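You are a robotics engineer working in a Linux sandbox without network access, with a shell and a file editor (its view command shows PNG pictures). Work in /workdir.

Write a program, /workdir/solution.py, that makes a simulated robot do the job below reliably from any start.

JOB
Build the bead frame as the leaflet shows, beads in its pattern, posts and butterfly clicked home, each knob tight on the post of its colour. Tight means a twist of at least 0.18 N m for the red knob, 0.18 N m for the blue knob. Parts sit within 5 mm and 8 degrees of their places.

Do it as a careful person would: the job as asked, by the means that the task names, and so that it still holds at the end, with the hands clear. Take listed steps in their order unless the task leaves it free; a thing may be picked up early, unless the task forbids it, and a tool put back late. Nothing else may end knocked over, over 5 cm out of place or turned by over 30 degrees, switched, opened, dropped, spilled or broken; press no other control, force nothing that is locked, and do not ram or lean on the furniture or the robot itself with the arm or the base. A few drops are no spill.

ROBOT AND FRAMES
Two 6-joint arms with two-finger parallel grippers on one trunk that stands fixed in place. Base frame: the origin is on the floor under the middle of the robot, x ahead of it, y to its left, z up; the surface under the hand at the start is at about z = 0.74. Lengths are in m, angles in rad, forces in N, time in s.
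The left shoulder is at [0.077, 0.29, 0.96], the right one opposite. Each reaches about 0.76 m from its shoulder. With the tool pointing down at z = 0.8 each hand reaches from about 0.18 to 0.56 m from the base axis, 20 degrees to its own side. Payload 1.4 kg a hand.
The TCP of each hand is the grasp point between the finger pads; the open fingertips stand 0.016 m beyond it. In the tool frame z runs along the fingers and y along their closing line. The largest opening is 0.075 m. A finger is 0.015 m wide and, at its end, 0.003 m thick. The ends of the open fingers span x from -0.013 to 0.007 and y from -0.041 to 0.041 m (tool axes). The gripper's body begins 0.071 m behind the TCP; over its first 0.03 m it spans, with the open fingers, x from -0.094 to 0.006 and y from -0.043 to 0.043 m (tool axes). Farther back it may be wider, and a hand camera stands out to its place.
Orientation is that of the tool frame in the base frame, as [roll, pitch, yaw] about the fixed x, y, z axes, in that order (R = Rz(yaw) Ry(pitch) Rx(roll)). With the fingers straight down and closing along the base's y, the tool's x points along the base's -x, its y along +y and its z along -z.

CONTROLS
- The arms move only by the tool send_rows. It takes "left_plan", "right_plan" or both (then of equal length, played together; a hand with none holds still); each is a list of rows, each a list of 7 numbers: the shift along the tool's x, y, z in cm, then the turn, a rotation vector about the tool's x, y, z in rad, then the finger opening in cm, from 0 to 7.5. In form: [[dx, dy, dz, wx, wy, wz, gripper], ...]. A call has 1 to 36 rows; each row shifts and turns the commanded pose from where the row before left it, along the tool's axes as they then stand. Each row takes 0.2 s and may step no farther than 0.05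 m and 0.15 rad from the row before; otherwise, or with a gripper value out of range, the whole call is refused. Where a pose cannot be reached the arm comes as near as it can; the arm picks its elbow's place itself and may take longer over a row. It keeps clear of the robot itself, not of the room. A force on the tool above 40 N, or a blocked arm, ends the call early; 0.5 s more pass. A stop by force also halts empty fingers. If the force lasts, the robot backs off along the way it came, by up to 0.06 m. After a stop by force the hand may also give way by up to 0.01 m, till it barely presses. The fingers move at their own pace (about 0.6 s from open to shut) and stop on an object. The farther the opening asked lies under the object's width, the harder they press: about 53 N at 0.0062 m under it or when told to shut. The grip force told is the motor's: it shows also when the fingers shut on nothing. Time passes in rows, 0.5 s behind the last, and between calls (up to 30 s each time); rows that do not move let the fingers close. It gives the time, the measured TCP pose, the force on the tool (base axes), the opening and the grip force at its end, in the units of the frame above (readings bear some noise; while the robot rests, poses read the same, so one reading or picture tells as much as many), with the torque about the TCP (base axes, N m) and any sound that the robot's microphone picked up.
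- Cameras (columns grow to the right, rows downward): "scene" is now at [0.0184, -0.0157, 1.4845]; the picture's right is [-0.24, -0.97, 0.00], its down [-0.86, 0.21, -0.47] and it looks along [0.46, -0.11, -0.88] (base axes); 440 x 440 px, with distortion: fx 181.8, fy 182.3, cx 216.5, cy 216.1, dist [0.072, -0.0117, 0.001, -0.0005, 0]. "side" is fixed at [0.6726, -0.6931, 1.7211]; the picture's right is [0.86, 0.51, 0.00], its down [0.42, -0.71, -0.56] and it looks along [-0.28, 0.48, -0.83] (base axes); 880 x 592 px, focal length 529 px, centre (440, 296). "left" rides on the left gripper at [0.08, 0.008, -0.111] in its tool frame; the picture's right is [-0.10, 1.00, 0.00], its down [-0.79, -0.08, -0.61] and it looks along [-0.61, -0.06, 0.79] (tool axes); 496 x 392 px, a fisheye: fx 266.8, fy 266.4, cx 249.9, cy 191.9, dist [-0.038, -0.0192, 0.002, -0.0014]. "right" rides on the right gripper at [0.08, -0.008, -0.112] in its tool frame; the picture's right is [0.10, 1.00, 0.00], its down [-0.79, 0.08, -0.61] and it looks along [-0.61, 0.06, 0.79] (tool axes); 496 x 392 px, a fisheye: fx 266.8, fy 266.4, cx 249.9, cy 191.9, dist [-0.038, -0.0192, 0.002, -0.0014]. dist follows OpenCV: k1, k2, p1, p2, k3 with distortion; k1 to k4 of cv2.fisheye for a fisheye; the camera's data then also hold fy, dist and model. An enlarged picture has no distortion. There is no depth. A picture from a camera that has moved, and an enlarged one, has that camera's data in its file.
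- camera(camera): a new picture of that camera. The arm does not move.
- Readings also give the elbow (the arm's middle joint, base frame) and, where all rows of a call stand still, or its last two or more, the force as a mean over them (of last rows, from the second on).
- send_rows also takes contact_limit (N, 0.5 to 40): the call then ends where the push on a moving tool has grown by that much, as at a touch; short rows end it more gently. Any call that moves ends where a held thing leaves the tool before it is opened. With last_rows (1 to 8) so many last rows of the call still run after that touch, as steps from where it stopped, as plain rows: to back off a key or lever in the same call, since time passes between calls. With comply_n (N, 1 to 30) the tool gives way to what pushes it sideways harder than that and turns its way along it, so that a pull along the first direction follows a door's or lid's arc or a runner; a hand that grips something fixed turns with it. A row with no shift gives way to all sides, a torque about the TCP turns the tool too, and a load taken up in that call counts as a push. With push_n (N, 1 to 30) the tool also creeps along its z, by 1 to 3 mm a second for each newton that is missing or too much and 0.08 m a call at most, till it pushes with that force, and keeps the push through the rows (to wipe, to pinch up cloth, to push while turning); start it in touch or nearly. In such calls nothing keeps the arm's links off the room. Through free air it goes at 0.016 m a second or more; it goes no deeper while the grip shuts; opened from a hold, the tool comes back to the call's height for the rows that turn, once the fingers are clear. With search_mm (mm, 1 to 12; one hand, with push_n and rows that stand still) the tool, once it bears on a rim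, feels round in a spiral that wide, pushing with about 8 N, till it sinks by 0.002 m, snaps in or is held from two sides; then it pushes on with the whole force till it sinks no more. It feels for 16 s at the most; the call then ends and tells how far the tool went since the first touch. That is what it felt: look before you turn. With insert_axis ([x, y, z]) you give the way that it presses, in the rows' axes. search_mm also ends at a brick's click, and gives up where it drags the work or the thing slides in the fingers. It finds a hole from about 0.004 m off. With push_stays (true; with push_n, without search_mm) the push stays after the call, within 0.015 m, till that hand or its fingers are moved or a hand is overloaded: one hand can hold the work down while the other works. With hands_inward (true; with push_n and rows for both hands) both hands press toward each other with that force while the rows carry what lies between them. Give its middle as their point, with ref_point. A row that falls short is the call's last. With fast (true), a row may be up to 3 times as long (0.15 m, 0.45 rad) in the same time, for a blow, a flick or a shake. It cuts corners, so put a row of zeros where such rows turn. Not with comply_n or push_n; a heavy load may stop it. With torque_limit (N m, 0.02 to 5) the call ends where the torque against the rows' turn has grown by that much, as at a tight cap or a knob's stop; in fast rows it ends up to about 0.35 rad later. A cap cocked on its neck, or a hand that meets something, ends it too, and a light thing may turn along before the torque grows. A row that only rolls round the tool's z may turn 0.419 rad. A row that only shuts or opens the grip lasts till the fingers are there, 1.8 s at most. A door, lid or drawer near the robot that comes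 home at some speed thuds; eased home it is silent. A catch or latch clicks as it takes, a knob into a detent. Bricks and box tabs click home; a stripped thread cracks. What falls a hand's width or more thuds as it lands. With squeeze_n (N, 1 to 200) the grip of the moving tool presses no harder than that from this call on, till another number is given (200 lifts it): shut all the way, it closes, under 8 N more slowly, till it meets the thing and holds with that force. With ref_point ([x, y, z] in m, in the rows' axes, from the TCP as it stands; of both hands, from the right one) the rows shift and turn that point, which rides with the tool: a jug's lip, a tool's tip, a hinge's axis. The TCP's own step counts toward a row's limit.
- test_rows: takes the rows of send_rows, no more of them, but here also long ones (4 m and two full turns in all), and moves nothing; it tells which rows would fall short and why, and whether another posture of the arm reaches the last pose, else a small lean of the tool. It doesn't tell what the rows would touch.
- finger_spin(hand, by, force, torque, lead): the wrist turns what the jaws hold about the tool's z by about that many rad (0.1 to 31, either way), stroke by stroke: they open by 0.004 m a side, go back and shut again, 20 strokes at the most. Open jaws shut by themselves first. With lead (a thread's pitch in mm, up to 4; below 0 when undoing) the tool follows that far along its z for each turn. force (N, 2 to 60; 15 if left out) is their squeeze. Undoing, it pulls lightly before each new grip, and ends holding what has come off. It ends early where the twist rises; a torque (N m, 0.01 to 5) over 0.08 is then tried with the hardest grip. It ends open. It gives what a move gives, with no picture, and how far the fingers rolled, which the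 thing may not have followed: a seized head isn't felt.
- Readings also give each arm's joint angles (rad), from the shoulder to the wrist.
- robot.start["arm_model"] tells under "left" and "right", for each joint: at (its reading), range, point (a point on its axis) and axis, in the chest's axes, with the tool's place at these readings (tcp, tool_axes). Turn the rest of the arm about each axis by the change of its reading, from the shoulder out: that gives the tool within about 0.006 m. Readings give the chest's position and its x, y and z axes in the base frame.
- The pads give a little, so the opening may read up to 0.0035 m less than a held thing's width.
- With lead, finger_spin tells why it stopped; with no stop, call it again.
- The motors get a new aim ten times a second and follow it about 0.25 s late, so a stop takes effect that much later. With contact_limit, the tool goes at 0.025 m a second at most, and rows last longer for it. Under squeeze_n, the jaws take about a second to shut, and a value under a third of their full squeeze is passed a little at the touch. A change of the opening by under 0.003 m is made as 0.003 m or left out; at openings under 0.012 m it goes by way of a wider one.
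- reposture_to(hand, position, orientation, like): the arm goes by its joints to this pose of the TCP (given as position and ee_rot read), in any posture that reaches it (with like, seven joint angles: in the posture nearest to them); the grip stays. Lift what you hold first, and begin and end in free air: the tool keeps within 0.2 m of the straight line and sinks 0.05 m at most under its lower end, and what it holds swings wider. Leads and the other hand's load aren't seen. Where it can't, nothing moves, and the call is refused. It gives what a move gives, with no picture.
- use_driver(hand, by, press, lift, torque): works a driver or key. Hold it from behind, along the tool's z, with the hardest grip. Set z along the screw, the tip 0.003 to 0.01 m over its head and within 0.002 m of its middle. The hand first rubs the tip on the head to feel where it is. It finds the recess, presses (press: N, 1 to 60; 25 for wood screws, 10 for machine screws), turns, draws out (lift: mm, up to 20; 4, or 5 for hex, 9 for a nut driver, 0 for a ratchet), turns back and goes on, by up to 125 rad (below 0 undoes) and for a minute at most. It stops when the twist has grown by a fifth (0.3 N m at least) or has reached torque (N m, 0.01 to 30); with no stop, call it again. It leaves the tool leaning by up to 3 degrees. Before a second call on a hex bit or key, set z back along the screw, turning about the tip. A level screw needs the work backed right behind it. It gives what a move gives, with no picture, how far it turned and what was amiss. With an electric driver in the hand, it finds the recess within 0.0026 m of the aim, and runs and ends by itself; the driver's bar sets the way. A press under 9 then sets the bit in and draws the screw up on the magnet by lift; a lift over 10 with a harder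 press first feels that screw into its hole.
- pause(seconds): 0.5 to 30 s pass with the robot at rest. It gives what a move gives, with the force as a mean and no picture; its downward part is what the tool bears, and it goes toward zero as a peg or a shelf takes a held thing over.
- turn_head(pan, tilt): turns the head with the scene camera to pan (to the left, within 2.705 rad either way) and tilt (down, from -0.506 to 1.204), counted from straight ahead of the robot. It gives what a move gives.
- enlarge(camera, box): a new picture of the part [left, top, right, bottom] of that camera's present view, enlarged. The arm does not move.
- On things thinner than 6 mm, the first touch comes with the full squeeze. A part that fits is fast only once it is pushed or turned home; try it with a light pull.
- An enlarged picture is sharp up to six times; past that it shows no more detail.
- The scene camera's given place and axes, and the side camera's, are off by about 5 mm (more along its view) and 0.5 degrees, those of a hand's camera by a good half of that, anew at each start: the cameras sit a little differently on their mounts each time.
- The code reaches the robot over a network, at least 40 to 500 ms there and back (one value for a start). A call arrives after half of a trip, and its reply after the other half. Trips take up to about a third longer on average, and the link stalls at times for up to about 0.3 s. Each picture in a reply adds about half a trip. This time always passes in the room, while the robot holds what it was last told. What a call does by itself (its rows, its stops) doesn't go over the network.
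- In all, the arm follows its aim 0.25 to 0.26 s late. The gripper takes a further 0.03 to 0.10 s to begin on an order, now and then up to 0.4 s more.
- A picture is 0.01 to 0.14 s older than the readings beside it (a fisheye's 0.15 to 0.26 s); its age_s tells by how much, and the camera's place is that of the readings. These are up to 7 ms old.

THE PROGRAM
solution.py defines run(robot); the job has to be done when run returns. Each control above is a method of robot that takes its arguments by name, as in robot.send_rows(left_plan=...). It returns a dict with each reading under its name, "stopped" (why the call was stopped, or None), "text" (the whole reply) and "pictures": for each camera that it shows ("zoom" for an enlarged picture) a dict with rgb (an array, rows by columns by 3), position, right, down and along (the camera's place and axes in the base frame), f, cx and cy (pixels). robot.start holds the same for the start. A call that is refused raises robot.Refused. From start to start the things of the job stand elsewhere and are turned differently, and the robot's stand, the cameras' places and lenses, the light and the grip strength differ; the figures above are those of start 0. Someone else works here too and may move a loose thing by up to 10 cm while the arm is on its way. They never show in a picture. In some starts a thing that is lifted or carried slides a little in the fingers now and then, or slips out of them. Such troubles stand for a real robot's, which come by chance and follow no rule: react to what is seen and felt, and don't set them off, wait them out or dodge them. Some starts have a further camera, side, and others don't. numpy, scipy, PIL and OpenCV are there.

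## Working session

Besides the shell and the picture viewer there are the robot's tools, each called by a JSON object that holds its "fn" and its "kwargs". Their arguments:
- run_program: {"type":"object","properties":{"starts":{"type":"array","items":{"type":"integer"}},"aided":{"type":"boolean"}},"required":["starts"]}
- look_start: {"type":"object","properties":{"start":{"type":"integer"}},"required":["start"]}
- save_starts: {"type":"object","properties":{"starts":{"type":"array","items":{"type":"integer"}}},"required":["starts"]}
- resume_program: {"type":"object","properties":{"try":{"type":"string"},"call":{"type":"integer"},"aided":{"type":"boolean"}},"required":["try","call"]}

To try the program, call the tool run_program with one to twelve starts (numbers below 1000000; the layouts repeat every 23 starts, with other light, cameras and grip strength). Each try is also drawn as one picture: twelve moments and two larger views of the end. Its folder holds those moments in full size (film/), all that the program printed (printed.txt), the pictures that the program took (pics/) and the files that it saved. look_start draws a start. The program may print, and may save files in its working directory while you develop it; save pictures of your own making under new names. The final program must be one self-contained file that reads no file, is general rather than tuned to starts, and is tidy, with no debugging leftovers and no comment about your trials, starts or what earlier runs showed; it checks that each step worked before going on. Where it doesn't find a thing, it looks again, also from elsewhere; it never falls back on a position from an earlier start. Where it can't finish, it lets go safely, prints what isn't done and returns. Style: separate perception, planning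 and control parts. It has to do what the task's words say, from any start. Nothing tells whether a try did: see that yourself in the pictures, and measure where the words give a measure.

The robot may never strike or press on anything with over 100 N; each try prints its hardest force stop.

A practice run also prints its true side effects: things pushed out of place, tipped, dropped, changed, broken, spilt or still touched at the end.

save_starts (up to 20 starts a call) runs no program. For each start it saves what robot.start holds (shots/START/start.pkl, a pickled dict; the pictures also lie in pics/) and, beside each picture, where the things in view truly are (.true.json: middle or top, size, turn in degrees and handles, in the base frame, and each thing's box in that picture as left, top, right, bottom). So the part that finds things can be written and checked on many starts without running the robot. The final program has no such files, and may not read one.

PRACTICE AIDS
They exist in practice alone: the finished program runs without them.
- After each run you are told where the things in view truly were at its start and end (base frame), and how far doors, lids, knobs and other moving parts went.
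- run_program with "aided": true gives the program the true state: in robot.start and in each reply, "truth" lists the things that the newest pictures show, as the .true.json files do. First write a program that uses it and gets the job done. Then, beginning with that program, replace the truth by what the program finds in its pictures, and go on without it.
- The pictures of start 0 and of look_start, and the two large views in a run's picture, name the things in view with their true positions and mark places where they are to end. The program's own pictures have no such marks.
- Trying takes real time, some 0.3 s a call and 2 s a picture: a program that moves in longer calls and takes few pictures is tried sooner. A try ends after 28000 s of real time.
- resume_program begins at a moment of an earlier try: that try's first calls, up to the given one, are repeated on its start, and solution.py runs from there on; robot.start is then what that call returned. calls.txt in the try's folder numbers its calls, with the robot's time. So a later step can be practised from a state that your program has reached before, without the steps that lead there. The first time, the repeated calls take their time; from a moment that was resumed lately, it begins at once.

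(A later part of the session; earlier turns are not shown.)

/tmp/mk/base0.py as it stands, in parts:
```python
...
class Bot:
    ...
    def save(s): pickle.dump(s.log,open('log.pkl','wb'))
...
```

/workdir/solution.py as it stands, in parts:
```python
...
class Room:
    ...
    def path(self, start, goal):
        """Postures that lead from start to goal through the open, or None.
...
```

{"fn": "run_program", "kwargs": {"starts": [253,254,255,256,257,258,259,260,262,264,265,268]}}

```text
start 253: the program ran to its end; ended at 1844 s after 1472 calls; force stops 0; side effects: none; picture: runs/057_start253/film.png
truly, at the start (base frame, m): frame base middle [0.468, -0.183, 0.762], turned -91.0 degrees; wooden rod middle [0.537, 0.181, 0.827], turned 177.0 degrees; wooden rod middle [0.534, 0.116, 0.827], turned 177.0 degrees; wooden rod middle [0.531, 0.051, 0.827], turned 177.0 degrees; ball bead middle [0.288, -0.102, 0.757], turned -140.0 degrees; ball bead middle [0.399, 0.05, 0.757], turned -10.0 degrees; ball bead middle [0.624, 0.166, 0.757], turned -168.0 degrees; cube bead middle [0.289, 0.246, 0.757], turned -87.0 degrees; cube bead middle [0.319, 0.364, 0.757], turned 53.0 degrees; cube bead middle [0.502, 0.268, 0.757], turned -24.0 degrees; drum bead middle [0.478, 0.343, 0.757], turned -124.0 degrees; drum bead middle [0.228, 0.032, 0.757], turned 132.0 degrees; drum bead middle [0.369, 0.294, 0.757], turned 169.0 degrees; top rail middle [0.247, -0.426, 0.754], turned -82.0 degrees; red post middle [0.524, -0.452, 0.843], turned -101.0 degrees; red knob middle [0.352, -0.306, 0.75], turned 63.0 degrees
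truly, at the end (base frame, m): frame base middle [0.288, 0.006, 0.762], turned -88.0 degrees; wooden rod middle [0.286, 0.07, 0.842], turned 48.0 degrees; wooden rod middle [0.288, 0.006, 0.842], turned -125.0 degrees; wooden rod middle [0.291, -0.058, 0.842], turned -144.0 degrees; ball bead middle [0.285, 0.069, 0.801], turned -156.0 degrees; ball bead middle [0.289, 0.007, 0.836], turned -8.0 degrees; ball bead middle [0.291, -0.057, 0.871], turned -150.0 degrees; cube bead middle [0.285, 0.07, 0.871], turned -88.0 degrees; cube bead middle [0.292, -0.058, 0.836], turned 2.0 degrees; cube bead middle [0.288, 0.006, 0.801], turned -178.0 degrees; drum bead middle [0.288, 0.007, 0.871], turned -132.0 degrees; drum bead middle [0.29, -0.059, 0.801], turned -141.0 degrees; drum bead middle [0.287, 0.07, 0.836], turned 172.0 degrees; top rail middle [0.289, 0.006, 0.926], turned 92.0 degrees; red post middle [0.284, 0.141, 0.858], turned 2.0 degrees; red knob middle [0.284, 0.141, 0.951], turned 43.0 degrees
The bead frame is built.

start 254: the program ran to its end; ended at 1632 s after 1494 calls; force stops 0; side effects: none; picture: runs/057_start254/film.png
truly, at the start (base frame, m): frame base middle [0.53, -0.114, 0.762], turned 82.0 degrees; wooden rod middle [0.591, 0.268, 0.827], turned -176.0 degrees; wooden rod middle [0.595, 0.203, 0.827], turned -176.0 degrees; wooden rod middle [0.599, 0.138, 0.827], turned -176.0 degrees; ball bead middle [0.501, 0.338, 0.757], turned -65.0 degrees; ball bead middle [0.511, 0.15, 0.757], turned 37.0 degrees; ball bead middle [0.316, 0.402, 0.757], turned 58.0 degrees; cube bead middle [0.309, 0.036, 0.757], turned 39.0 degrees; cube bead middle [0.327, 0.259, 0.757], turned -159.0 degrees; cube bead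 middle [0.307, 0.143, 0.757], turned -140.0 degrees; drum bead middle [0.333, -0.132, 0.757], turned 73.0 degrees; drum bead middle [0.758, 0.271, 0.757], turned 165.0 degrees; drum bead middle [0.405, 0.326, 0.757], turned 107.0 degrees; top rail middle [0.368, -0.516, 0.754], turned 78.0 degrees; red post middle [0.638, -0.368, 0.843], turned -108.0 degrees; red knob middle [0.375, -0.223, 0.75], turned -75.0 degrees
truly, at the end (base frame, m): frame base middle [0.349, 0.017, 0.762], turned 93.0 degrees; wooden rod middle [0.353, -0.047, 0.842], turned 64.0 degrees; wooden rod middle [0.349, 0.017, 0.842], turned -133.0 degrees; wooden rod middle [0.346, 0.08, 0.842], turned -151.0 degrees; ball bead middle [0.35, 0.016, 0.836], turned -101.0 degrees; ball bead middle [0.354, -0.047, 0.801], turned 39.0 degrees; ball bead middle [0.346, 0.08, 0.871], turned -71.0 degrees; cube bead middle [0.352, -0.047, 0.871], turned 93.0 degrees; cube bead middle [0.346, 0.081, 0.836], turned -178.0 degrees; cube bead middle [0.35, 0.016, 0.801], turned -87.0 degrees; drum bead middle [0.354, -0.047, 0.836], turned 88.0 degrees; drum bead middle [0.348, 0.017, 0.871], turned -167.0 degrees; drum bead middle [0.347, 0.08, 0.801], turned 107.0 degrees; top rail middle [0.349, 0.016, 0.926], turned -87.0 degrees; red post middle [0.357, -0.118, 0.858], turned 3.0 degrees; red knob middle [0.357, -0.118, 0.951], turned -135.0 degrees
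The bead frame is built.

start 255: the program ran to its end; ended at 2060 s after 1379 calls; force stops 0; side effects: none; picture: runs/057_start255/film.png
truly, at the start (base frame, m): frame base middle [0.397, -0.229, 0.762], turned -3.0 degrees; wooden rod middle [0.515, 0.044, 0.827], turned -170.0 degrees; wooden rod middle [0.526, -0.02, 0.827], turned -170.0 degrees; wooden rod middle [0.537, -0.084, 0.827], turned -170.0 degrees; ball bead middle [0.323, -0.059, 0.757], turned -130.0 degrees; ball bead middle [0.241, -0.101, 0.757], turned -122.0 degrees; ball bead middle [0.425, 0.229, 0.757], turned -168.0 degrees; cube bead middle [0.254, 0.199, 0.757], turned -141.0 degrees; cube bead middle [0.563, 0.207, 0.757], turned 59.0 degrees; cube bead middle [0.43, 0.056, 0.757], turned -93.0 degrees; drum bead middle [0.421, 0.116, 0.757], turned 86.0 degrees; drum bead middle [0.317, 0.091, 0.757], turned -46.0 degrees; drum bead middle [0.343, 0.193, 0.757], turned -90.0 degrees; top rail middle [0.288, -0.575, 0.754], turned -73.0 degrees; red post middle [0.429, -0.578, 0.843], turned -75.0 degrees; red knob middle [0.48, -0.386, 0.75], turned 78.0 degrees
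truly, at the end (base frame, m): frame base middle [0.372, -0.311, 0.762], turned -93.0 degrees; wooden rod middle [0.369, -0.375, 0.842], turned -160.0 degrees; wooden rod middle [0.372, -0.312, 0.842], turned 143.0 degrees; wooden rod middle [0.376, -0.247, 0.842], turned -179.0 degrees; ball bead middle [0.376, -0.248, 0.801], turned 179.0 degrees; ball bead middle [0.374, -0.312, 0.836], turned 132.0 degrees; ball bead middle [0.37, -0.376, 0.871], turned 53.0 degrees; cube bead middle [0.37, -0.375, 0.836], turned 178.0 degrees; cube bead middle [0.375, -0.247, 0.871], turned -3.0 degrees; cube bead middle [0.373, -0.312, 0.801], turned 176.0 degrees; drum bead middle [0.376, -0.247, 0.836], turned 36.0 degrees; drum bead middle [0.37, -0.375, 0.801], turned 138.0 degrees; drum bead middle [0.372, -0.311, 0.871], turned 90.0 degrees; top rail middle [0.373, -0.311, 0.926], turned -93.0 degrees; red post middle [0.379, -0.177, 0.858], turned -2.0 degrees; red knob middle [0.379, -0.177, 0.951], turned 25.0 degrees
The bead frame is built.

start 256: the program ran to its end; ended at 2106 s after 1916 calls; force stops 0; side effects: none; picture: runs/057_start256/film.png
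truly, at the start (base frame, m): frame base middle [0.488, -0.017, 0.762], turned 98.0 degrees; wooden rod middle [0.668, 0.381, 0.827], turned -153.0 degrees; wooden rod middle [0.697, 0.324, 0.827], turned -153.0 degrees; wooden rod middle [0.727, 0.266, 0.827], turned -153.0 degrees; ball bead middle [0.326, 0.005, 0.757], turned -149.0 degrees; ball bead middle [0.451, 0.473, 0.757], turned 8.0 degrees; ball bead middle [0.435, 0.389, 0.757], turned 85.0 degrees; cube bead middle [0.52, 0.416, 0.757], turned 6.0 degrees; cube bead middle [0.351, 0.266, 0.757], turned 168.0 degrees; cube bead middle [0.3, -0.088, 0.757], turned -104.0 degrees; drum bead middle [0.298, 0.173, 0.757], turned -86.0 degrees; drum bead middle [0.414, 0.302, 0.757], turned -174.0 degrees; drum bead middle [0.379, 0.497, 0.757], turned -129.0 degrees; top rail middle [0.345, -0.296, 0.754], turned -91.0 degrees; red post middle [0.555, -0.284, 0.843], turned -106.0 degrees; red knob middle [0.267, -0.169, 0.75], turned 67.0 degrees
truly, at the end (base frame, m): frame base middle [0.319, 0.025, 0.762], turned 95.0 degrees; wooden rod middle [0.324, -0.039, 0.842], turned 61.0 degrees; wooden rod middle [0.319, 0.025, 0.842], turned 128.0 degrees; wooden rod middle [0.313, 0.089, 0.842], turned 106.0 degrees; ball bead middle [0.314, 0.089, 0.871], turned 112.0 degrees; ball bead middle [0.319, 0.025, 0.836], turned -153.0 degrees; ball bead middle [0.323, -0.039, 0.801], turned -50.0 degrees; cube bead middle [0.314, 0.09, 0.836], turned 95.0 degrees; cube bead middle [0.325, -0.039, 0.871], turned 95.0 degrees; cube bead middle [0.318, 0.024, 0.801], turned 5.0 degrees; drum bead middle [0.318, 0.025, 0.871], turned -151.0 degrees; drum bead middle [0.314, 0.088, 0.801], turned -175.0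 degrees; drum bead middle [0.323, -0.039, 0.836], turned -154.0 degrees; top rail middle [0.319, 0.024, 0.926], turned -85.0 degrees; red post middle [0.331, -0.11, 0.858], turned -85.0 degrees; red knob middle [0.331, -0.11, 0.951], turned 0.0 degrees
Trouble: the blue post does not go in.
Trouble: the blue post does not go in.
The bead frame is built.

start 257: the program ran to its end; ended at 1694 s after 1636 calls; force stops 0; side effects: none; picture: runs/057_start257/film.png
truly, at the start (base frame, m): frame base middle [0.51, -0.037, 0.762], turned 104.0 degrees; wooden rod middle [0.544, 0.338, 0.827], turned 174.0 degrees; wooden rod middle [0.537, 0.273, 0.827], turned 174.0 degrees; wooden rod middle [0.53, 0.209, 0.827], turned 174.0 degrees; ball bead middle [0.277, 0.05, 0.757], turned -77.0 degrees; ball bead middle [0.399, 0.215, 0.757], turned -15.0 degrees; ball bead middle [0.311, 0.293, 0.757], turned -34.0 degrees; cube bead middle [0.285, 0.115, 0.757], turned 180.0 degrees; cube bead middle [0.415, 0.307, 0.757], turned -39.0 degrees; cube bead middle [0.305, -0.021, 0.757], turned 146.0 degrees; drum bead middle [0.547, 0.484, 0.757], turned 35.0 degrees; drum bead middle [0.447, 0.442, 0.757], turned -147.0 degrees; drum bead middle [0.758, 0.368, 0.757], turned -14.0 degrees; top rail middle [0.35, -0.389, 0.754], turned 91.0 degrees; red post middle [0.55, -0.282, 0.843], turned -83.0 degrees; red knob middle [0.465, -0.509, 0.75], turned -16.0 degrees
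truly, at the end (base frame, m): frame base middle [0.34, -0.011, 0.762], turned 87.0 degrees; wooden rod middle [0.343, 0.053, 0.842], turned -149.0 degrees; wooden rod middle [0.337, -0.075, 0.842], turned 121.0 degrees; wooden rod middle [0.34, -0.011, 0.842], turned -163.0 degrees; ball bead middle [0.337, -0.075, 0.801], turned 36.0 degrees; ball bead middle [0.339, -0.012, 0.836], turned -16.0 degrees; ball bead middle [0.343, 0.052, 0.871], turned -71.0 degrees; cube bead middle [0.341, -0.012, 0.801], turned -2.0 degrees; cube bead middle [0.336, -0.076, 0.871], turned -93.0 degrees; cube bead middle [0.343, 0.052, 0.836], turned 86.0 degrees; drum bead middle [0.336, -0.075, 0.836], turned -94.0 degrees; drum bead middle [0.343, 0.053, 0.801], turned 36.0 degrees; drum bead middle [0.341, -0.011, 0.871], turned -17.0 degrees; top rail middle [0.34, -0.012, 0.926], turned -93.0 degrees; red post middle [0.334, -0.146, 0.858], turned -92.0 degrees; red knob middle [0.334, -0.146, 0.951], turned 172.0 degrees
The bead frame is built.

start 258: the program ran to its end; ended at 1897 s after 1555 calls; force stops 0; side effects: none; picture: runs/057_start258/film.png
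truly, at the start (base frame, m): frame base middle [0.5, -0.155, 0.762], turned -90.0 degrees; wooden rod middle [0.524, 0.215, 0.827], turned -176.0 degrees; wooden rod middle [0.528, 0.151, 0.827], turned -176.0 degrees; wooden rod middle [0.533, 0.086, 0.827], turned -176.0 degrees; ball bead middle [0.366, 0.024, 0.757], turned -60.0 degrees; ball bead middle [0.3, -0.244, 0.757], turned 114.0 degrees; ball bead middle [0.441, 0.234, 0.757], turned 67.0 degrees; cube bead middle [0.386, 0.092, 0.757], turned -115.0 degrees; cube bead middle [0.336, 0.268, 0.757], turned -137.0 degrees; cube bead middle [0.62, -0.172, 0.757], turned 94.0 degrees; drum bead middle [0.331, 0.351, 0.757], turned -168.0 degrees; drum bead middle [0.374, -0.051, 0.757], turned -147.0 degrees; drum bead middle [0.613, 0.233, 0.757], turned 16.0 degrees; top rail middle [0.426, -0.564, 0.754], turned 86.0 degrees; red post middle [0.518, -0.455, 0.843], turned -65.0 degrees; red knob middle [0.701, -0.45, 0.75], turned 111.0 degrees
truly, at the end (base frame, m): frame base middle [0.325, 0.002, 0.762], turned -98.0 degrees; wooden rod middle [0.333, 0.065, 0.842], turned 170.0 degrees; wooden rod middle [0.325, 0.002, 0.842], turned 137.0 degrees; wooden rod middle [0.316, -0.062, 0.842], turned 161.0 degrees; ball bead middle [0.325, 0.001, 0.836], turned -151.0 degrees; ball bead middle [0.316, -0.061, 0.871], turned 60.0 degrees; ball bead middle [0.334, 0.065, 0.801], turned 56.0 degrees; cube bead middle [0.324, 0.001, 0.801], turned -95.0 degrees; cube bead middle [0.333, 0.065, 0.871], turned 172.0 degrees; cube bead middle [0.316, -0.062, 0.836], turned 171.0 degrees; drum bead middle [0.317, -0.062, 0.801], turned 22.0 degrees; drum bead middle [0.325, 0.002, 0.871], turned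 114.0 degrees; drum bead middle [0.333, 0.065, 0.836], turned -26.0 degrees; top rail middle [0.325, 0.002, 0.926], turned -98.0 degrees; red post middle [0.343, 0.135, 0.858], turned -8.0 degrees; red knob middle [0.343, 0.135, 0.951], turned 30.0 degrees
Trouble: the red knob is not in its place.
The bead frame is built.

start 259: the program ran to its end; ended at 1600 s after 1437 calls; force stops 0; side effects: none; picture: runs/057_start259/film.png
truly, at the start (base frame, m): frame base middle [0.487, -0.041, 0.762], turned -95.0 degrees; wooden rod middle [0.563, 0.322, 0.827], turned -176.0 degrees; wooden rod middle [0.567, 0.258, 0.827], turned -176.0 degrees; wooden rod middle [0.571, 0.193, 0.827], turned -176.0 degrees; ball bead middle [0.43, 0.478, 0.757], turned 12.0 degrees; ball bead middle [0.325, 0.043, 0.757], turned -67.0 degrees; ball bead middle [0.447, 0.256, 0.757], turned 179.0 degrees; cube bead middle [0.284, 0.195, 0.757], turned -62.0 degrees; cube bead middle [0.361, 0.192, 0.757], turned 75.0 degrees; cube bead middle [0.456, 0.371, 0.757], turned -93.0 degrees; drum bead middle [0.326, -0.058, 0.757], turned -54.0 degrees; drum bead middle [0.369, 0.327, 0.757], turned -137.0 degrees; drum bead middle [0.691, 0.261, 0.757], turned 88.0 degrees; top rail middle [0.345, -0.453, 0.754], turned 104.0 degrees; red post middle [0.649, -0.335, 0.843], turned -103.0 degrees; red knob middle [0.468, -0.293, 0.75], turned -156.0 degrees
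truly, at the end (base frame, m): frame base middle [0.322, 0.015, 0.762], turned -89.0 degrees; wooden rod middle [0.321, 0.079, 0.842], turned 165.0 degrees; wooden rod middle [0.322, 0.015, 0.842], turned 124.0 degrees; wooden rod middle [0.323, -0.049, 0.842], turned -146.0 degrees; ball bead middle [0.322, 0.015, 0.836], turned -168.0 degrees; ball bead middle [0.324, -0.049, 0.871], turned 16.0 degrees; ball bead middle [0.32, 0.079, 0.801], turned -25.0 degrees; cube bead middle [0.322, 0.015, 0.801], turned -180.0 degrees; cube bead middle [0.324, -0.049, 0.836], turned -89.0 degrees; cube bead middle [0.32, 0.079, 0.871], turned -179.0 degrees; drum bead middle [0.32, 0.08, 0.836], turned -96.0 degrees; drum bead middle [0.323, -0.049, 0.801], turned -88.0 degrees; drum bead middle [0.321, 0.015, 0.871], turned 73.0 degrees; top rail middle [0.321, 0.016, 0.926], turned -89.0 degrees; red post middle [0.32, 0.15, 0.858], turned -89.0 degrees; red knob middle [0.32, 0.15, 0.951], turned 130.0 degrees
The bead frame is built.

start 260: the program ran to its end; ended at 1895 s after 1486 calls; force stops 0; side effects: none; picture: runs/057_start260/film.png
truly, at the start (base frame, m): frame base middle [0.466, -0.116, 0.762], turned -91.0 degrees; wooden rod middle [0.442, 0.24, 0.827], turned 158.0 degrees; wooden rod middle [0.418, 0.179, 0.827], turned 158.0 degrees; wooden rod middle [0.394, 0.119, 0.827], turned 158.0 degrees; ball bead middle [0.298, 0.134, 0.757], turned 110.0 degrees; ball bead middle [0.252, -0.052, 0.757], turned 47.0 degrees; ball bead middle [0.267, 0.226, 0.757], turned 163.0 degrees; cube bead middle [0.358, 0.362, 0.757], turned -141.0 degrees; cube bead middle [0.676, 0.222, 0.757], turned -49.0 degrees; cube bead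 middle [0.335, -0.061, 0.757], turned 141.0 degrees; drum bead middle [0.257, 0.302, 0.757], turned 29.0 degrees; drum bead middle [0.328, 0.019, 0.757], turned 149.0 degrees; drum bead middle [0.575, 0.398, 0.757], turned -57.0 degrees; top rail middle [0.318, -0.437, 0.754], turned -97.0 degrees; red post middle [0.583, -0.384, 0.843], turned -118.0 degrees; red knob middle [0.235, -0.379, 0.75], turned 8.0 degrees
truly, at the end (base frame, m): frame base middle [0.358, -0.343, 0.762], turned -104.0 degrees; wooden rod middle [0.343, -0.405, 0.842], turned 151.0 degrees; wooden rod middle [0.358, -0.343, 0.842], turned 22.0 degrees; wooden rod middle [0.373, -0.281, 0.842], turned 65.0 degrees; ball bead middle [0.373, -0.281, 0.801], turned 69.0 degrees; ball bead middle [0.359, -0.342, 0.836], turned -77.0 degrees; ball bead middle [0.343, -0.404, 0.871], turned 88.0 degrees; cube bead middle [0.343, -0.404, 0.836], turned -14.0 degrees; cube bead middle [0.374, -0.28, 0.871], turned 166.0 degrees; cube bead middle [0.358, -0.343, 0.801], turned 168.0 degrees; drum bead middle [0.359, -0.342, 0.871], turned -102.0 degrees; drum bead middle [0.342, -0.405, 0.801], turned -29.0 degrees; drum bead middle [0.372, -0.281, 0.836], turned -57.0 degrees; top rail middle [0.358, -0.342, 0.926], turned -104.0 degrees; red post middle [0.39, -0.212, 0.858], turned -14.0 degrees; red knob middle [0.39, -0.212, 0.951], turned 69.0 degrees
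Trouble: the rod is not where it was seen.
The bead frame is built.

start 262: the program ran to its end; ended at 1880 s after 1578 calls; force stops 0; side effects: none; picture: runs/057_start262/film.png
truly, at the start (base frame, m): frame base middle [0.533, -0.158, 0.762], turned -92.0 degrees; wooden rod middle [0.566, 0.207, 0.827], turned 176.0 degrees; wooden rod middle [0.562, 0.143, 0.827], turned 176.0 degrees; wooden rod middle [0.558, 0.078, 0.827], turned 176.0 degrees; ball bead middle [0.466, 0.215, 0.757], turned 95.0 degrees; ball bead middle [0.4, -0.011, 0.757], turned 23.0 degrees; ball bead middle [0.32, -0.087, 0.757], turned -142.0 degrees; cube bead middle [0.341, 0.242, 0.757], turned 69.0 degrees; cube bead middle [0.451, 0.099, 0.757], turned -60.0 degrees; cube bead middle [0.754, 0.15, 0.757], turned 131.0 degrees; drum bead middle [0.382, 0.177, 0.757], turned -179.0 degrees; drum bead middle [0.367, 0.099, 0.757], turned 168.0 degrees; drum bead middle [0.412, 0.322, 0.757], turned -15.0 degrees; top rail middle [0.351, -0.381, 0.754], turned -100.0 degrees; red post middle [0.469, -0.461, 0.843], turned -85.0 degrees; red knob middle [0.52, -0.394, 0.75], turned 86.0 degrees
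truly, at the end (base frame, m): frame base middle [0.342, 0.002, 0.762], turned -90.0 degrees; wooden rod middle [0.342, 0.066, 0.842], turned 34.0 degrees; wooden rod middle [0.342, 0.002, 0.842], turned 79.0 degrees; wooden rod middle [0.342, -0.062, 0.842], turned 79.0 degrees; ball bead middle [0.341, 0.002, 0.836], turned 98.0 degrees; ball bead middle [0.343, -0.061, 0.871], turned -130.0 degrees; ball bead middle [0.343, 0.066, 0.801], turned -89.0 degrees; cube bead middle [0.342, -0.063, 0.836], turned 0.0 degrees; cube bead middle [0.341, 0.001, 0.801], turned -90.0 degrees; cube bead middle [0.344, 0.066, 0.871], turned 90.0 degrees; drum bead middle [0.341, -0.063, 0.801], turned -2.0 degrees; drum bead middle [0.343, 0.066, 0.836], turned 162.0 degrees; drum bead middle [0.343, 0.001, 0.871], turned -104.0 degrees; top rail middle [0.342, 0.002, 0.926], turned 90.0 degrees; red post middle [0.342, 0.137, 0.858], turned 90.0 degrees; red knob middle [0.342, 0.137, 0.951], turned 170.0 degrees
Trouble: the cube has not come along.
Trouble: there is no clear way for the right arm.
The bead frame is built.

start 264: the program ran to its end; ended at 2058 s after 1605 calls; force stops 0; side effects: none; picture: runs/057_start264/film.png
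truly, at the start (base frame, m): frame base middle [0.52, -0.086, 0.762], turned -96.0 degrees; wooden rod middle [0.575, 0.303, 0.827], turned 177.0 degrees; wooden rod middle [0.571, 0.238, 0.827], turned 177.0 degrees; wooden rod middle [0.568, 0.173, 0.827], turned 177.0 degrees; ball bead middle [0.44, 0.356, 0.757], turned -124.0 degrees; ball bead middle [0.367, 0.057, 0.757], turned 78.0 degrees; ball bead middle [0.47, 0.198, 0.757], turned -95.0 degrees; cube bead middle [0.371, -0.044, 0.757], turned 162.0 degrees; cube bead middle [0.395, 0.438, 0.757], turned 154.0 degrees; cube bead middle [0.283, -0.106, 0.757], turned -13.0 degrees; drum bead middle [0.383, -0.149, 0.757], turned 107.0 degrees; drum bead middle [0.394, 0.274, 0.757], turned -32.0 degrees; drum bead middle [0.737, 0.282, 0.757], turned -85.0 degrees; top rail middle [0.34, -0.473, 0.754], turned -69.0 degrees; red post middle [0.48, -0.4, 0.843], turned -68.0 degrees; red knob middle [0.77, -0.416, 0.75], turned -33.0 degrees
truly, at the end (base frame, m): frame base middle [0.34, 0.018, 0.762], turned -92.0 degrees; wooden rod middle [0.34, 0.018, 0.842], turned 60.0 degrees; wooden rod middle [0.342, 0.082, 0.842], turned 55.0 degrees; wooden rod middle [0.338, -0.046, 0.842], turned 54.0 degrees; ball bead middle [0.342, 0.082, 0.801], turned -123.0 degrees; ball bead middle [0.338, -0.047, 0.871], turned 106.0 degrees; ball bead middle [0.341, 0.018, 0.836], turned -86.0 degrees; cube bead middle [0.339, 0.018, 0.801], turned -2.0 degrees; cube bead middle [0.343, 0.081, 0.871], turned 89.0 degrees; cube bead middle [0.338, -0.047, 0.836], turned 88.0 degrees; drum bead middle [0.342, 0.082, 0.836], turned -166.0 degrees; drum bead middle [0.338, -0.046, 0.801], turned -22.0 degrees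; drum bead middle [0.34, 0.017, 0.871], turned -91.0 degrees; top rail middle [0.34, 0.018, 0.926], turned 88.0 degrees; red post middle [0.344, 0.153, 0.858], turned -2.0 degrees; red knob middle [0.344, 0.153, 0.951], turned -132.0 degrees
The bead frame is built.

start 265: the program ran to its end; ended at 2212 s after 1571 calls; force stops 0; side effects: none; picture: runs/057_start265/film.png
truly, at the start (base frame, m): frame base middle [0.437, -0.207, 0.762], turned 15.0 degrees; wooden rod middle [0.58, 0.185, 0.827], turned 180.0 degrees; wooden rod middle [0.58, 0.12, 0.827], turned 180.0 degrees; wooden rod middle [0.58, 0.055, 0.827], turned 180.0 degrees; ball bead middle [0.299, 0.271, 0.757], turned 118.0 degrees; ball bead middle [0.482, 0.024, 0.757], turned -126.0 degrees; ball bead middle [0.726, 0.202, 0.757], turned 31.0 degrees; cube bead middle [0.41, 0.138, 0.757], turned -124.0 degrees; cube bead middle [0.427, 0.223, 0.757], turned 11.0 degrees; cube bead middle [0.315, 0.092, 0.757], turned -54.0 degrees; drum bead middle [0.408, 0.051, 0.757], turned 156.0 degrees; drum bead middle [0.385, 0.295, 0.757], turned 108.0 degrees; drum bead middle [0.493, 0.282, 0.757], turned -111.0 degrees; top rail middle [0.364, -0.551, 0.754], turned -89.0 degrees; red post middle [0.591, -0.386, 0.843], turned -103.0 degrees; red knob middle [0.439, -0.535, 0.75], turned -18.0 degrees
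truly, at the end (base frame, m): frame base middle [0.349, -0.023, 0.762], turned 93.0 degrees; wooden rod middle [0.353, -0.087, 0.842], turned 171.0 degrees; wooden rod middle [0.35, -0.024, 0.842], turned 171.0 degrees; wooden rod middle [0.346, 0.04, 0.842], turned -121.0 degrees; ball bead middle [0.349, -0.024, 0.836], turned -97.0 degrees; ball bead middle [0.353, -0.088, 0.801], turned -119.0 degrees; ball bead middle [0.346, 0.041, 0.871], turned -28.0 degrees; cube bead middle [0.351, -0.023, 0.801], turned -178.0 degrees; cube bead middle [0.345, 0.04, 0.836], turned 93.0 degrees; cube bead middle [0.353, -0.088, 0.871], turned -177.0 degrees; drum bead middle [0.354, -0.087, 0.836], turned -110.0 degrees; drum bead middle [0.346, 0.04, 0.801], turned 74.0 degrees; drum bead middle [0.35, -0.024, 0.871], turned -95.0 degrees; top rail middle [0.349, -0.024, 0.926], turned 93.0 degrees; red post middle [0.356, -0.158, 0.858], turned -87.0 degrees; red knob middle [0.356, -0.158, 0.951], turned -49.0 degrees
Trouble: there is no clear way for the right arm.
The bead frame is built.

start 268: the program ran to its end; ended at 2144 s after 1542 calls; force stops 0; side effects: none; picture: runs/057_start268/film.png
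truly, at the start (base frame, m): frame base middle [0.47, -0.078, 0.762], turned 89.0 degrees; wooden rod middle [0.564, 0.359, 0.827], turned 175.0 degrees; wooden rod middle [0.558, 0.295, 0.827], turned 175.0 degrees; wooden rod middle [0.553, 0.23, 0.827], turned 175.0 degrees; ball bead middle [0.47, 0.188, 0.757], turned 16.0 degrees; ball bead middle [0.299, -0.141, 0.757], turned -154.0 degrees; ball bead middle [0.324, -0.059, 0.757], turned 122.0 degrees; cube bead middle [0.508, 0.451, 0.757], turned 29.0 degrees; cube bead middle [0.347, 0.05, 0.757], turned -146.0 degrees; cube bead middle [0.301, 0.251, 0.757], turned -139.0 degrees; drum bead middle [0.335, 0.391, 0.757], turned -103.0 degrees; drum bead middle [0.377, 0.14, 0.757], turned -17.0 degrees; drum bead middle [0.421, 0.331, 0.757], turned -60.0 degrees; top rail middle [0.339, -0.35, 0.754], turned -93.0 degrees; red post middle [0.576, -0.333, 0.843], turned -93.0 degrees; red knob middle [0.482, -0.404, 0.75], turned -30.0 degrees
truly, at the end (base frame, m): frame base middle [0.337, 0.038, 0.762], turned 88.0 degrees; wooden rod middle [0.339, 0.102, 0.842], turned -148.0 degrees; wooden rod middle [0.337, 0.038, 0.842], turned -125.0 degrees; wooden rod middle [0.335, -0.026, 0.842], turned -171.0 degrees; ball bead middle [0.338, 0.038, 0.836], turned 7.0 degrees; ball bead middle [0.34, 0.101, 0.871], turned 177.0 degrees; ball bead middle [0.336, -0.027, 0.801], turned 90.0 degrees; cube bead middle [0.335, -0.027, 0.871], turned -2.0 degrees; cube bead middle [0.338, 0.037, 0.801], turned -92.0 degrees; cube bead middle [0.34, 0.101, 0.836], turned 179.0 degrees; drum bead middle [0.338, 0.038, 0.871], turned -113.0 degrees; drum bead middle [0.336, -0.027, 0.836], turned 174.0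 degrees; drum bead middle [0.34, 0.102, 0.801], turned -60.0 degrees; top rail middle [0.337, 0.037, 0.926], turned 88.0 degrees; red post middle [0.332, -0.097, 0.858], turned -2.0 degrees; red knob middle [0.332, -0.097, 0.951], turned 30.0 degrees
The bead frame is built.
```

```bash
cd /workdir && cmp solution.py /tmp/clean_057.py && echo same && wc -l solution.py && ls runs | tail -14 && ls runs/057_start253 && ls runs/057_start253/film && ls runs/057_start253/pics | tail -5
```

```text
same
3086 solution.py
056_start252
056_start261
057_start253
057_start254
057_start255
057_start256
057_start257
057_start258
057_start259
057_start260
057_start262
057_start264
057_start265
057_start268
calls.txt
film
film.png
pics
printed.txt
solution.py
00_0s.png
01_43s.png
02_104s.png
03_166s.png
04_268s.png
05_425s.png
06_657s.png
07_811s.png
08_999s.png
09_1229s.png
10_1512s.png
11_1844s.png
989_zoom.png
995_zoom.json
995_zoom.png
996_zoom.json
996_zoom.png
```

```bash
cd /workdir && mkdir -p /tmp/v && python3 - <<'E'
import glob,os,re
from PIL import Image, ImageDraw
ds=sorted(glob.glob('runs/057_start*'))
W,H=480,360
M=Image.new('RGB',(W*4,H*3))
F=Image.new('RGB',(W*4,H*3))
for i,d in enumerate(ds):
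    ps=sorted(glob.glob(d+'/pics/*.png'),key=lambda p:int(os.path.basename(p).split('_')[0]))
    im=Image.open(ps[-1]).convert('RGB'); im.thumbnail((W,H))
    ImageDraw.Draw(im).text((4,4),d[-3:]+' '+os.path.basename(ps[-1]),fill=(255,0,255))
    M.paste(im,((i%4)*W,(i//4)*H))
    f=Image.open(glob.glob(d+'/film/11_*.png')[0]).convert('RGB')
    w,h=f.size
    x0,x1=(.40,.80) if d[-3:] in('255','260') else (.25,.65)
    c=f.crop((int(x0*w),int(.33*h),int(x1*w),int(.81*h))).resize((W,H),Image.LANCZOS)
    ImageDraw.Draw(c).text((4,4),d[-3:],fill=(255,0,255))
    F.paste(c,((i%4)*W,(i//4)*H))
M.save('/tmp/v/last057.png');F.save('/tmp/v/film057.png')
E
for d in runs/057_start*; do echo $d $(cmp $d/solution.py solution.py && echo same) $(tail -1 $d/printed.txt); done
```

```text
runs/057_start253 same The bead frame is built.
runs/057_start254 same The bead frame is built.
runs/057_start255 same The bead frame is built.
runs/057_start256 same The bead frame is built.
runs/057_start257 same The bead frame is built.
runs/057_start258 same The bead frame is built.
runs/057_start259 same The bead frame is built.
runs/057_start260 same The bead frame is built.
runs/057_start262 same The bead frame is built.
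runs/057_start264 same The bead frame is built.
runs/057_start265 same The bead frame is built.
runs/057_start268 same The bead frame is built.
```

View /tmp/v/last057.png

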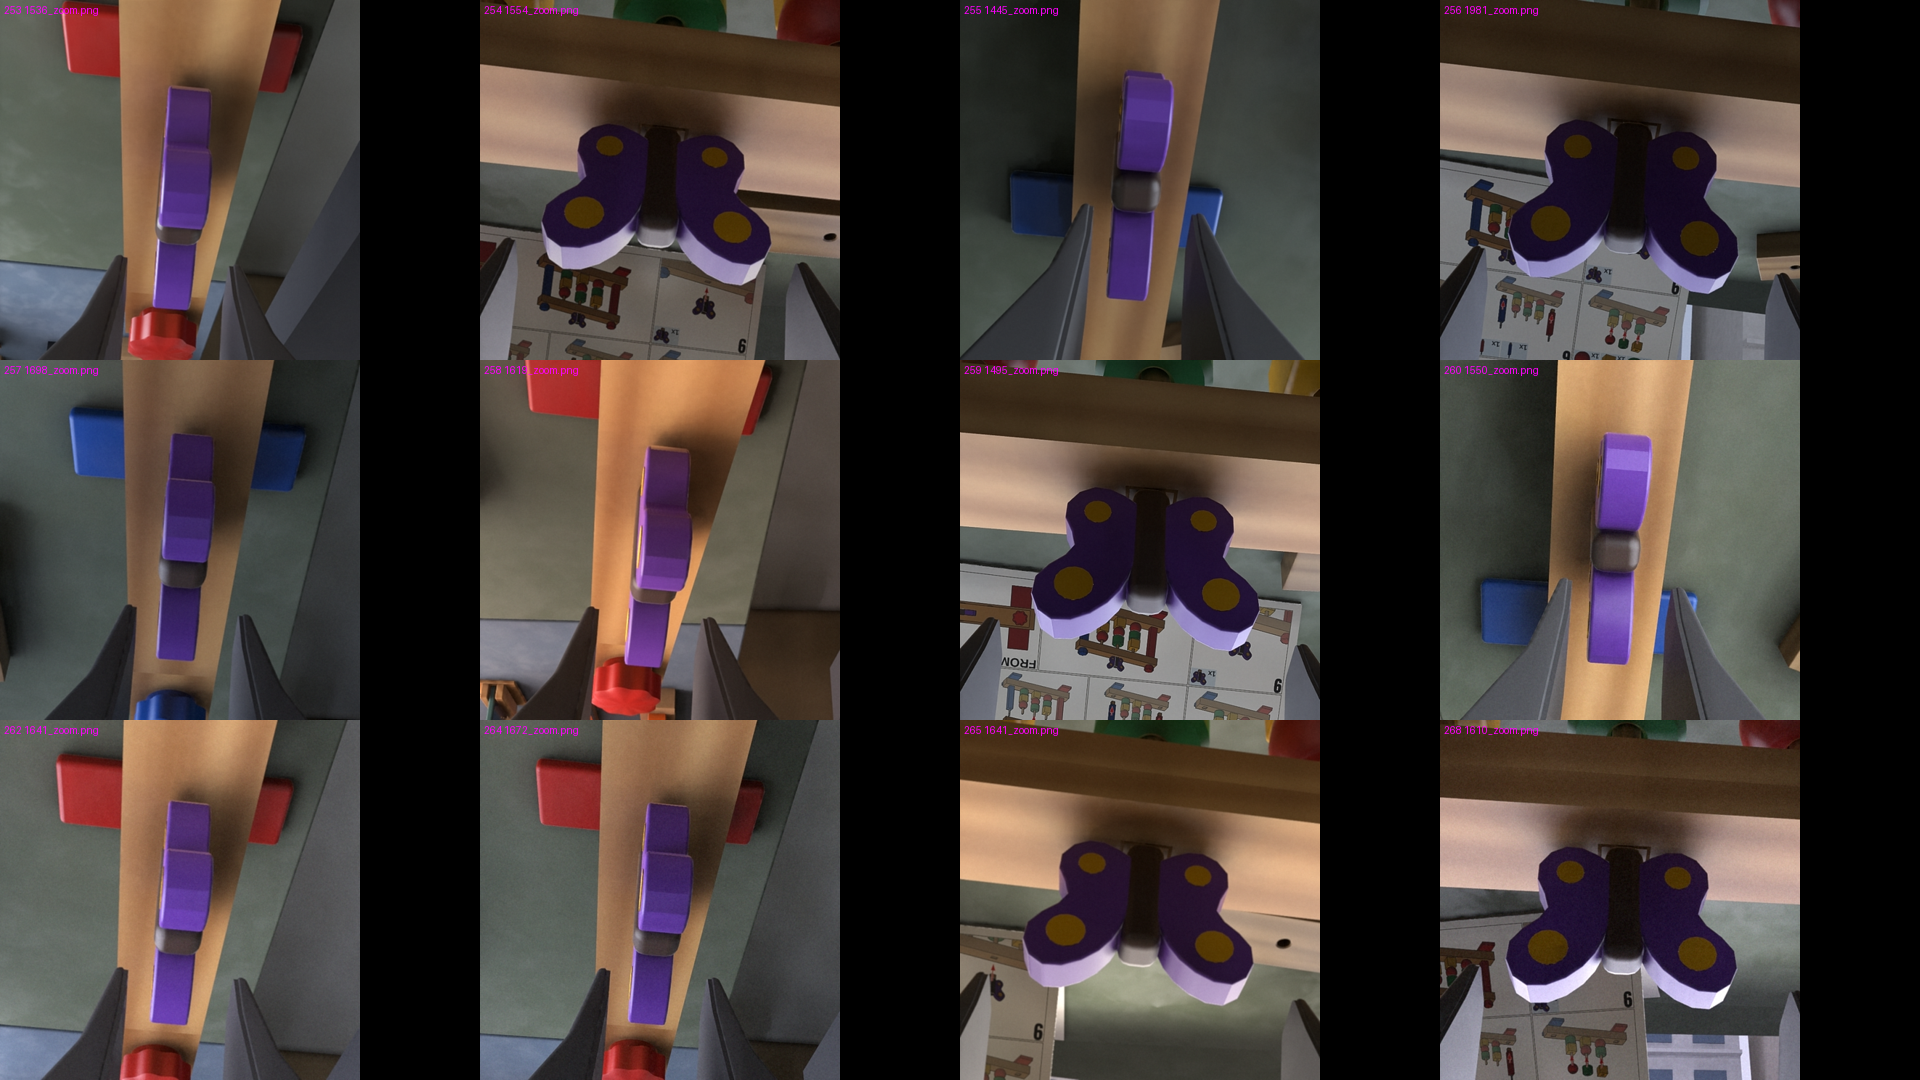

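View /tmp/v/film057.png

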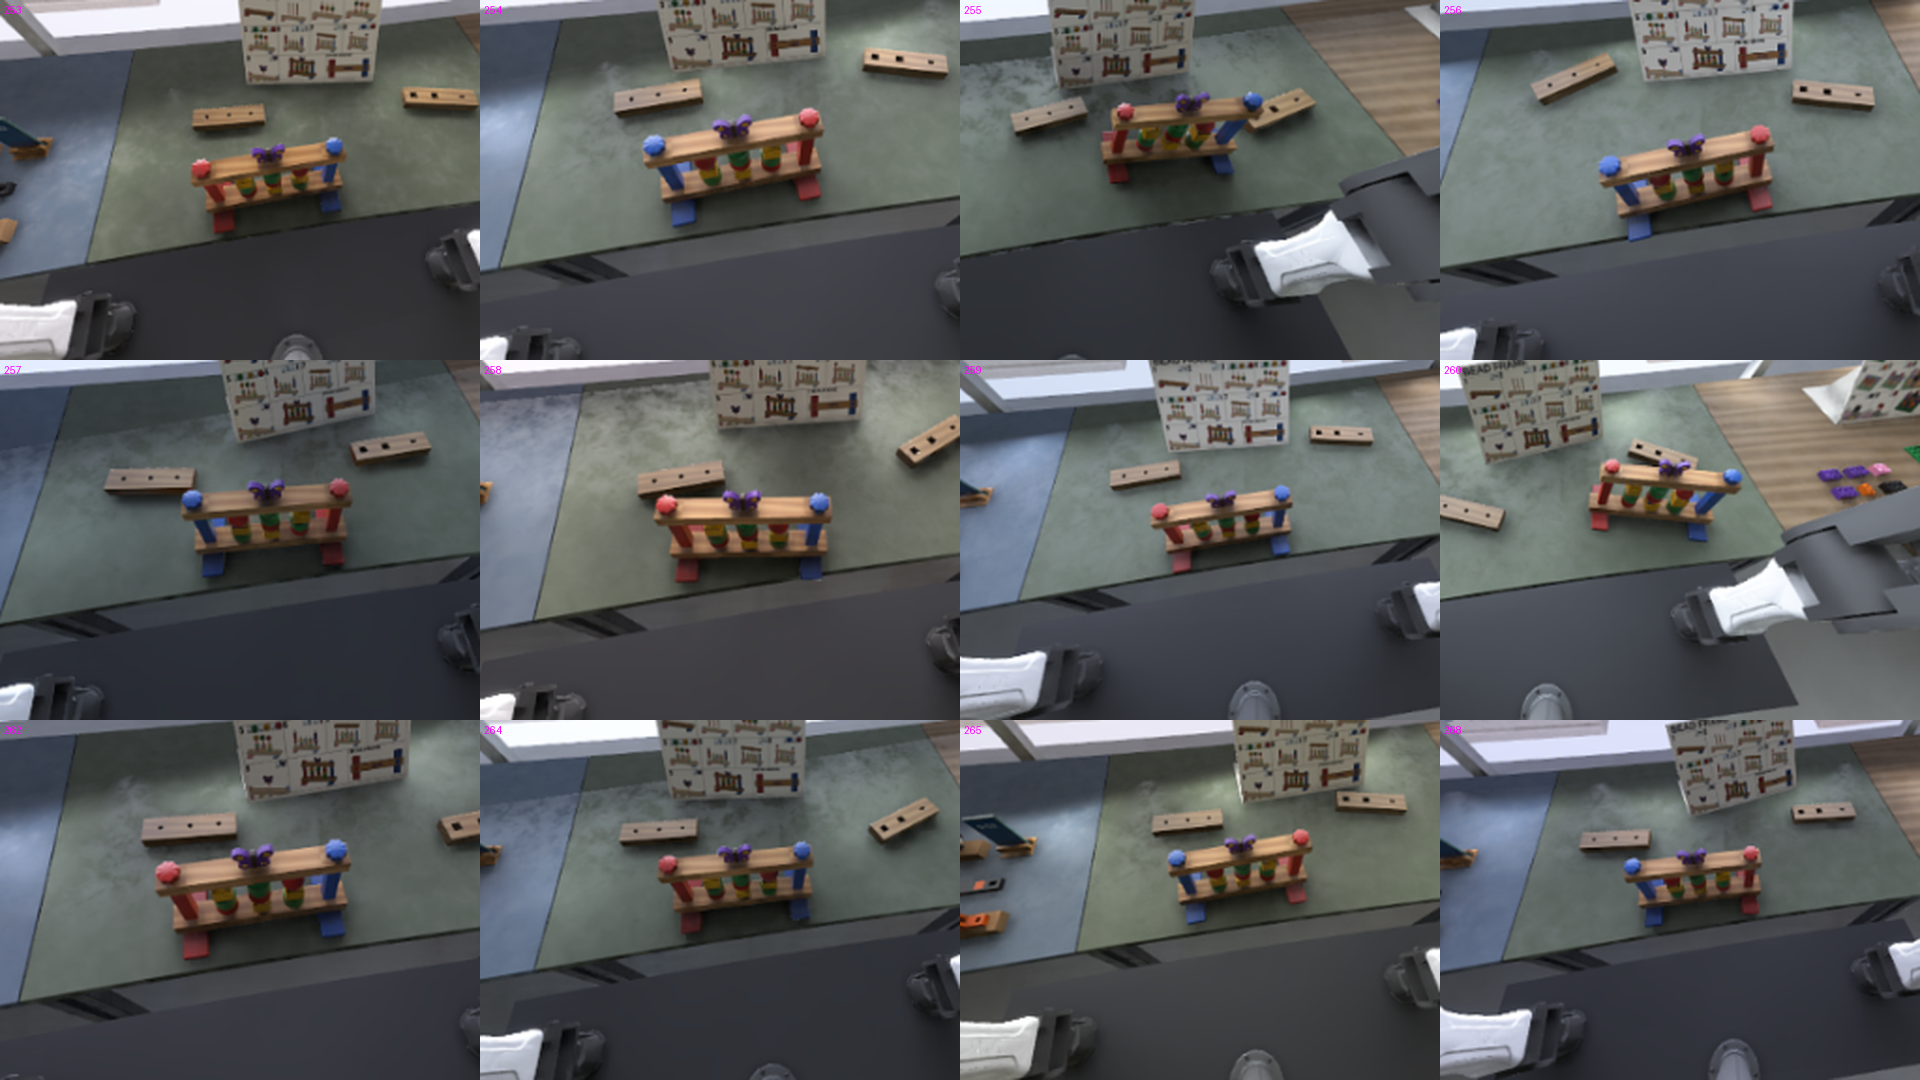

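```bash
cd /workdir && python3 -m py_compile solution.py && grep -nE "open\(|imread|imwrite|pickle|np\.load|\.save\(|truth|TODO|DEBUG|debug|start [0-9]|run 0[0-9]" solution.py | head -20; grep -nE "^(import|from) " solution.py; for d in runs/057_start*; do echo "== $d"; cat $d/printed.txt | head -12; done
```

```text
6:import functools
7:import itertools
9:import cv2
10:import numpy as np
11:from scipy.linalg import eigh
12:from scipy.optimize import least_squares
13:from scipy.sparse.csgraph import dijkstra
14:from scipy.spatial import ConvexHull
15:from scipy.spatial.transform import Rotation
== runs/057_start253
The bead frame is built.
== runs/057_start254
The bead frame is built.
== runs/057_start255
The bead frame is built.
== runs/057_start256
Trouble: the blue post does not go in.
Trouble: the blue post does not go in.
The bead frame is built.
== runs/057_start257
The bead frame is built.
== runs/057_start258
Trouble: the red knob is not in its place.
The bead frame is built.
== runs/057_start259
The bead frame is built.
== runs/057_start260
Trouble: the rod is not where it was seen.
The bead frame is built.
== runs/057_start262
Trouble: the cube has not come along.
Trouble: there is no clear way for the right arm.
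The bead frame is built.
== runs/057_start264
The bead frame is built.
== runs/057_start265
Trouble: there is no clear way for the right arm.
The bead frame is built.
== runs/057_start268
The bead frame is built.
```

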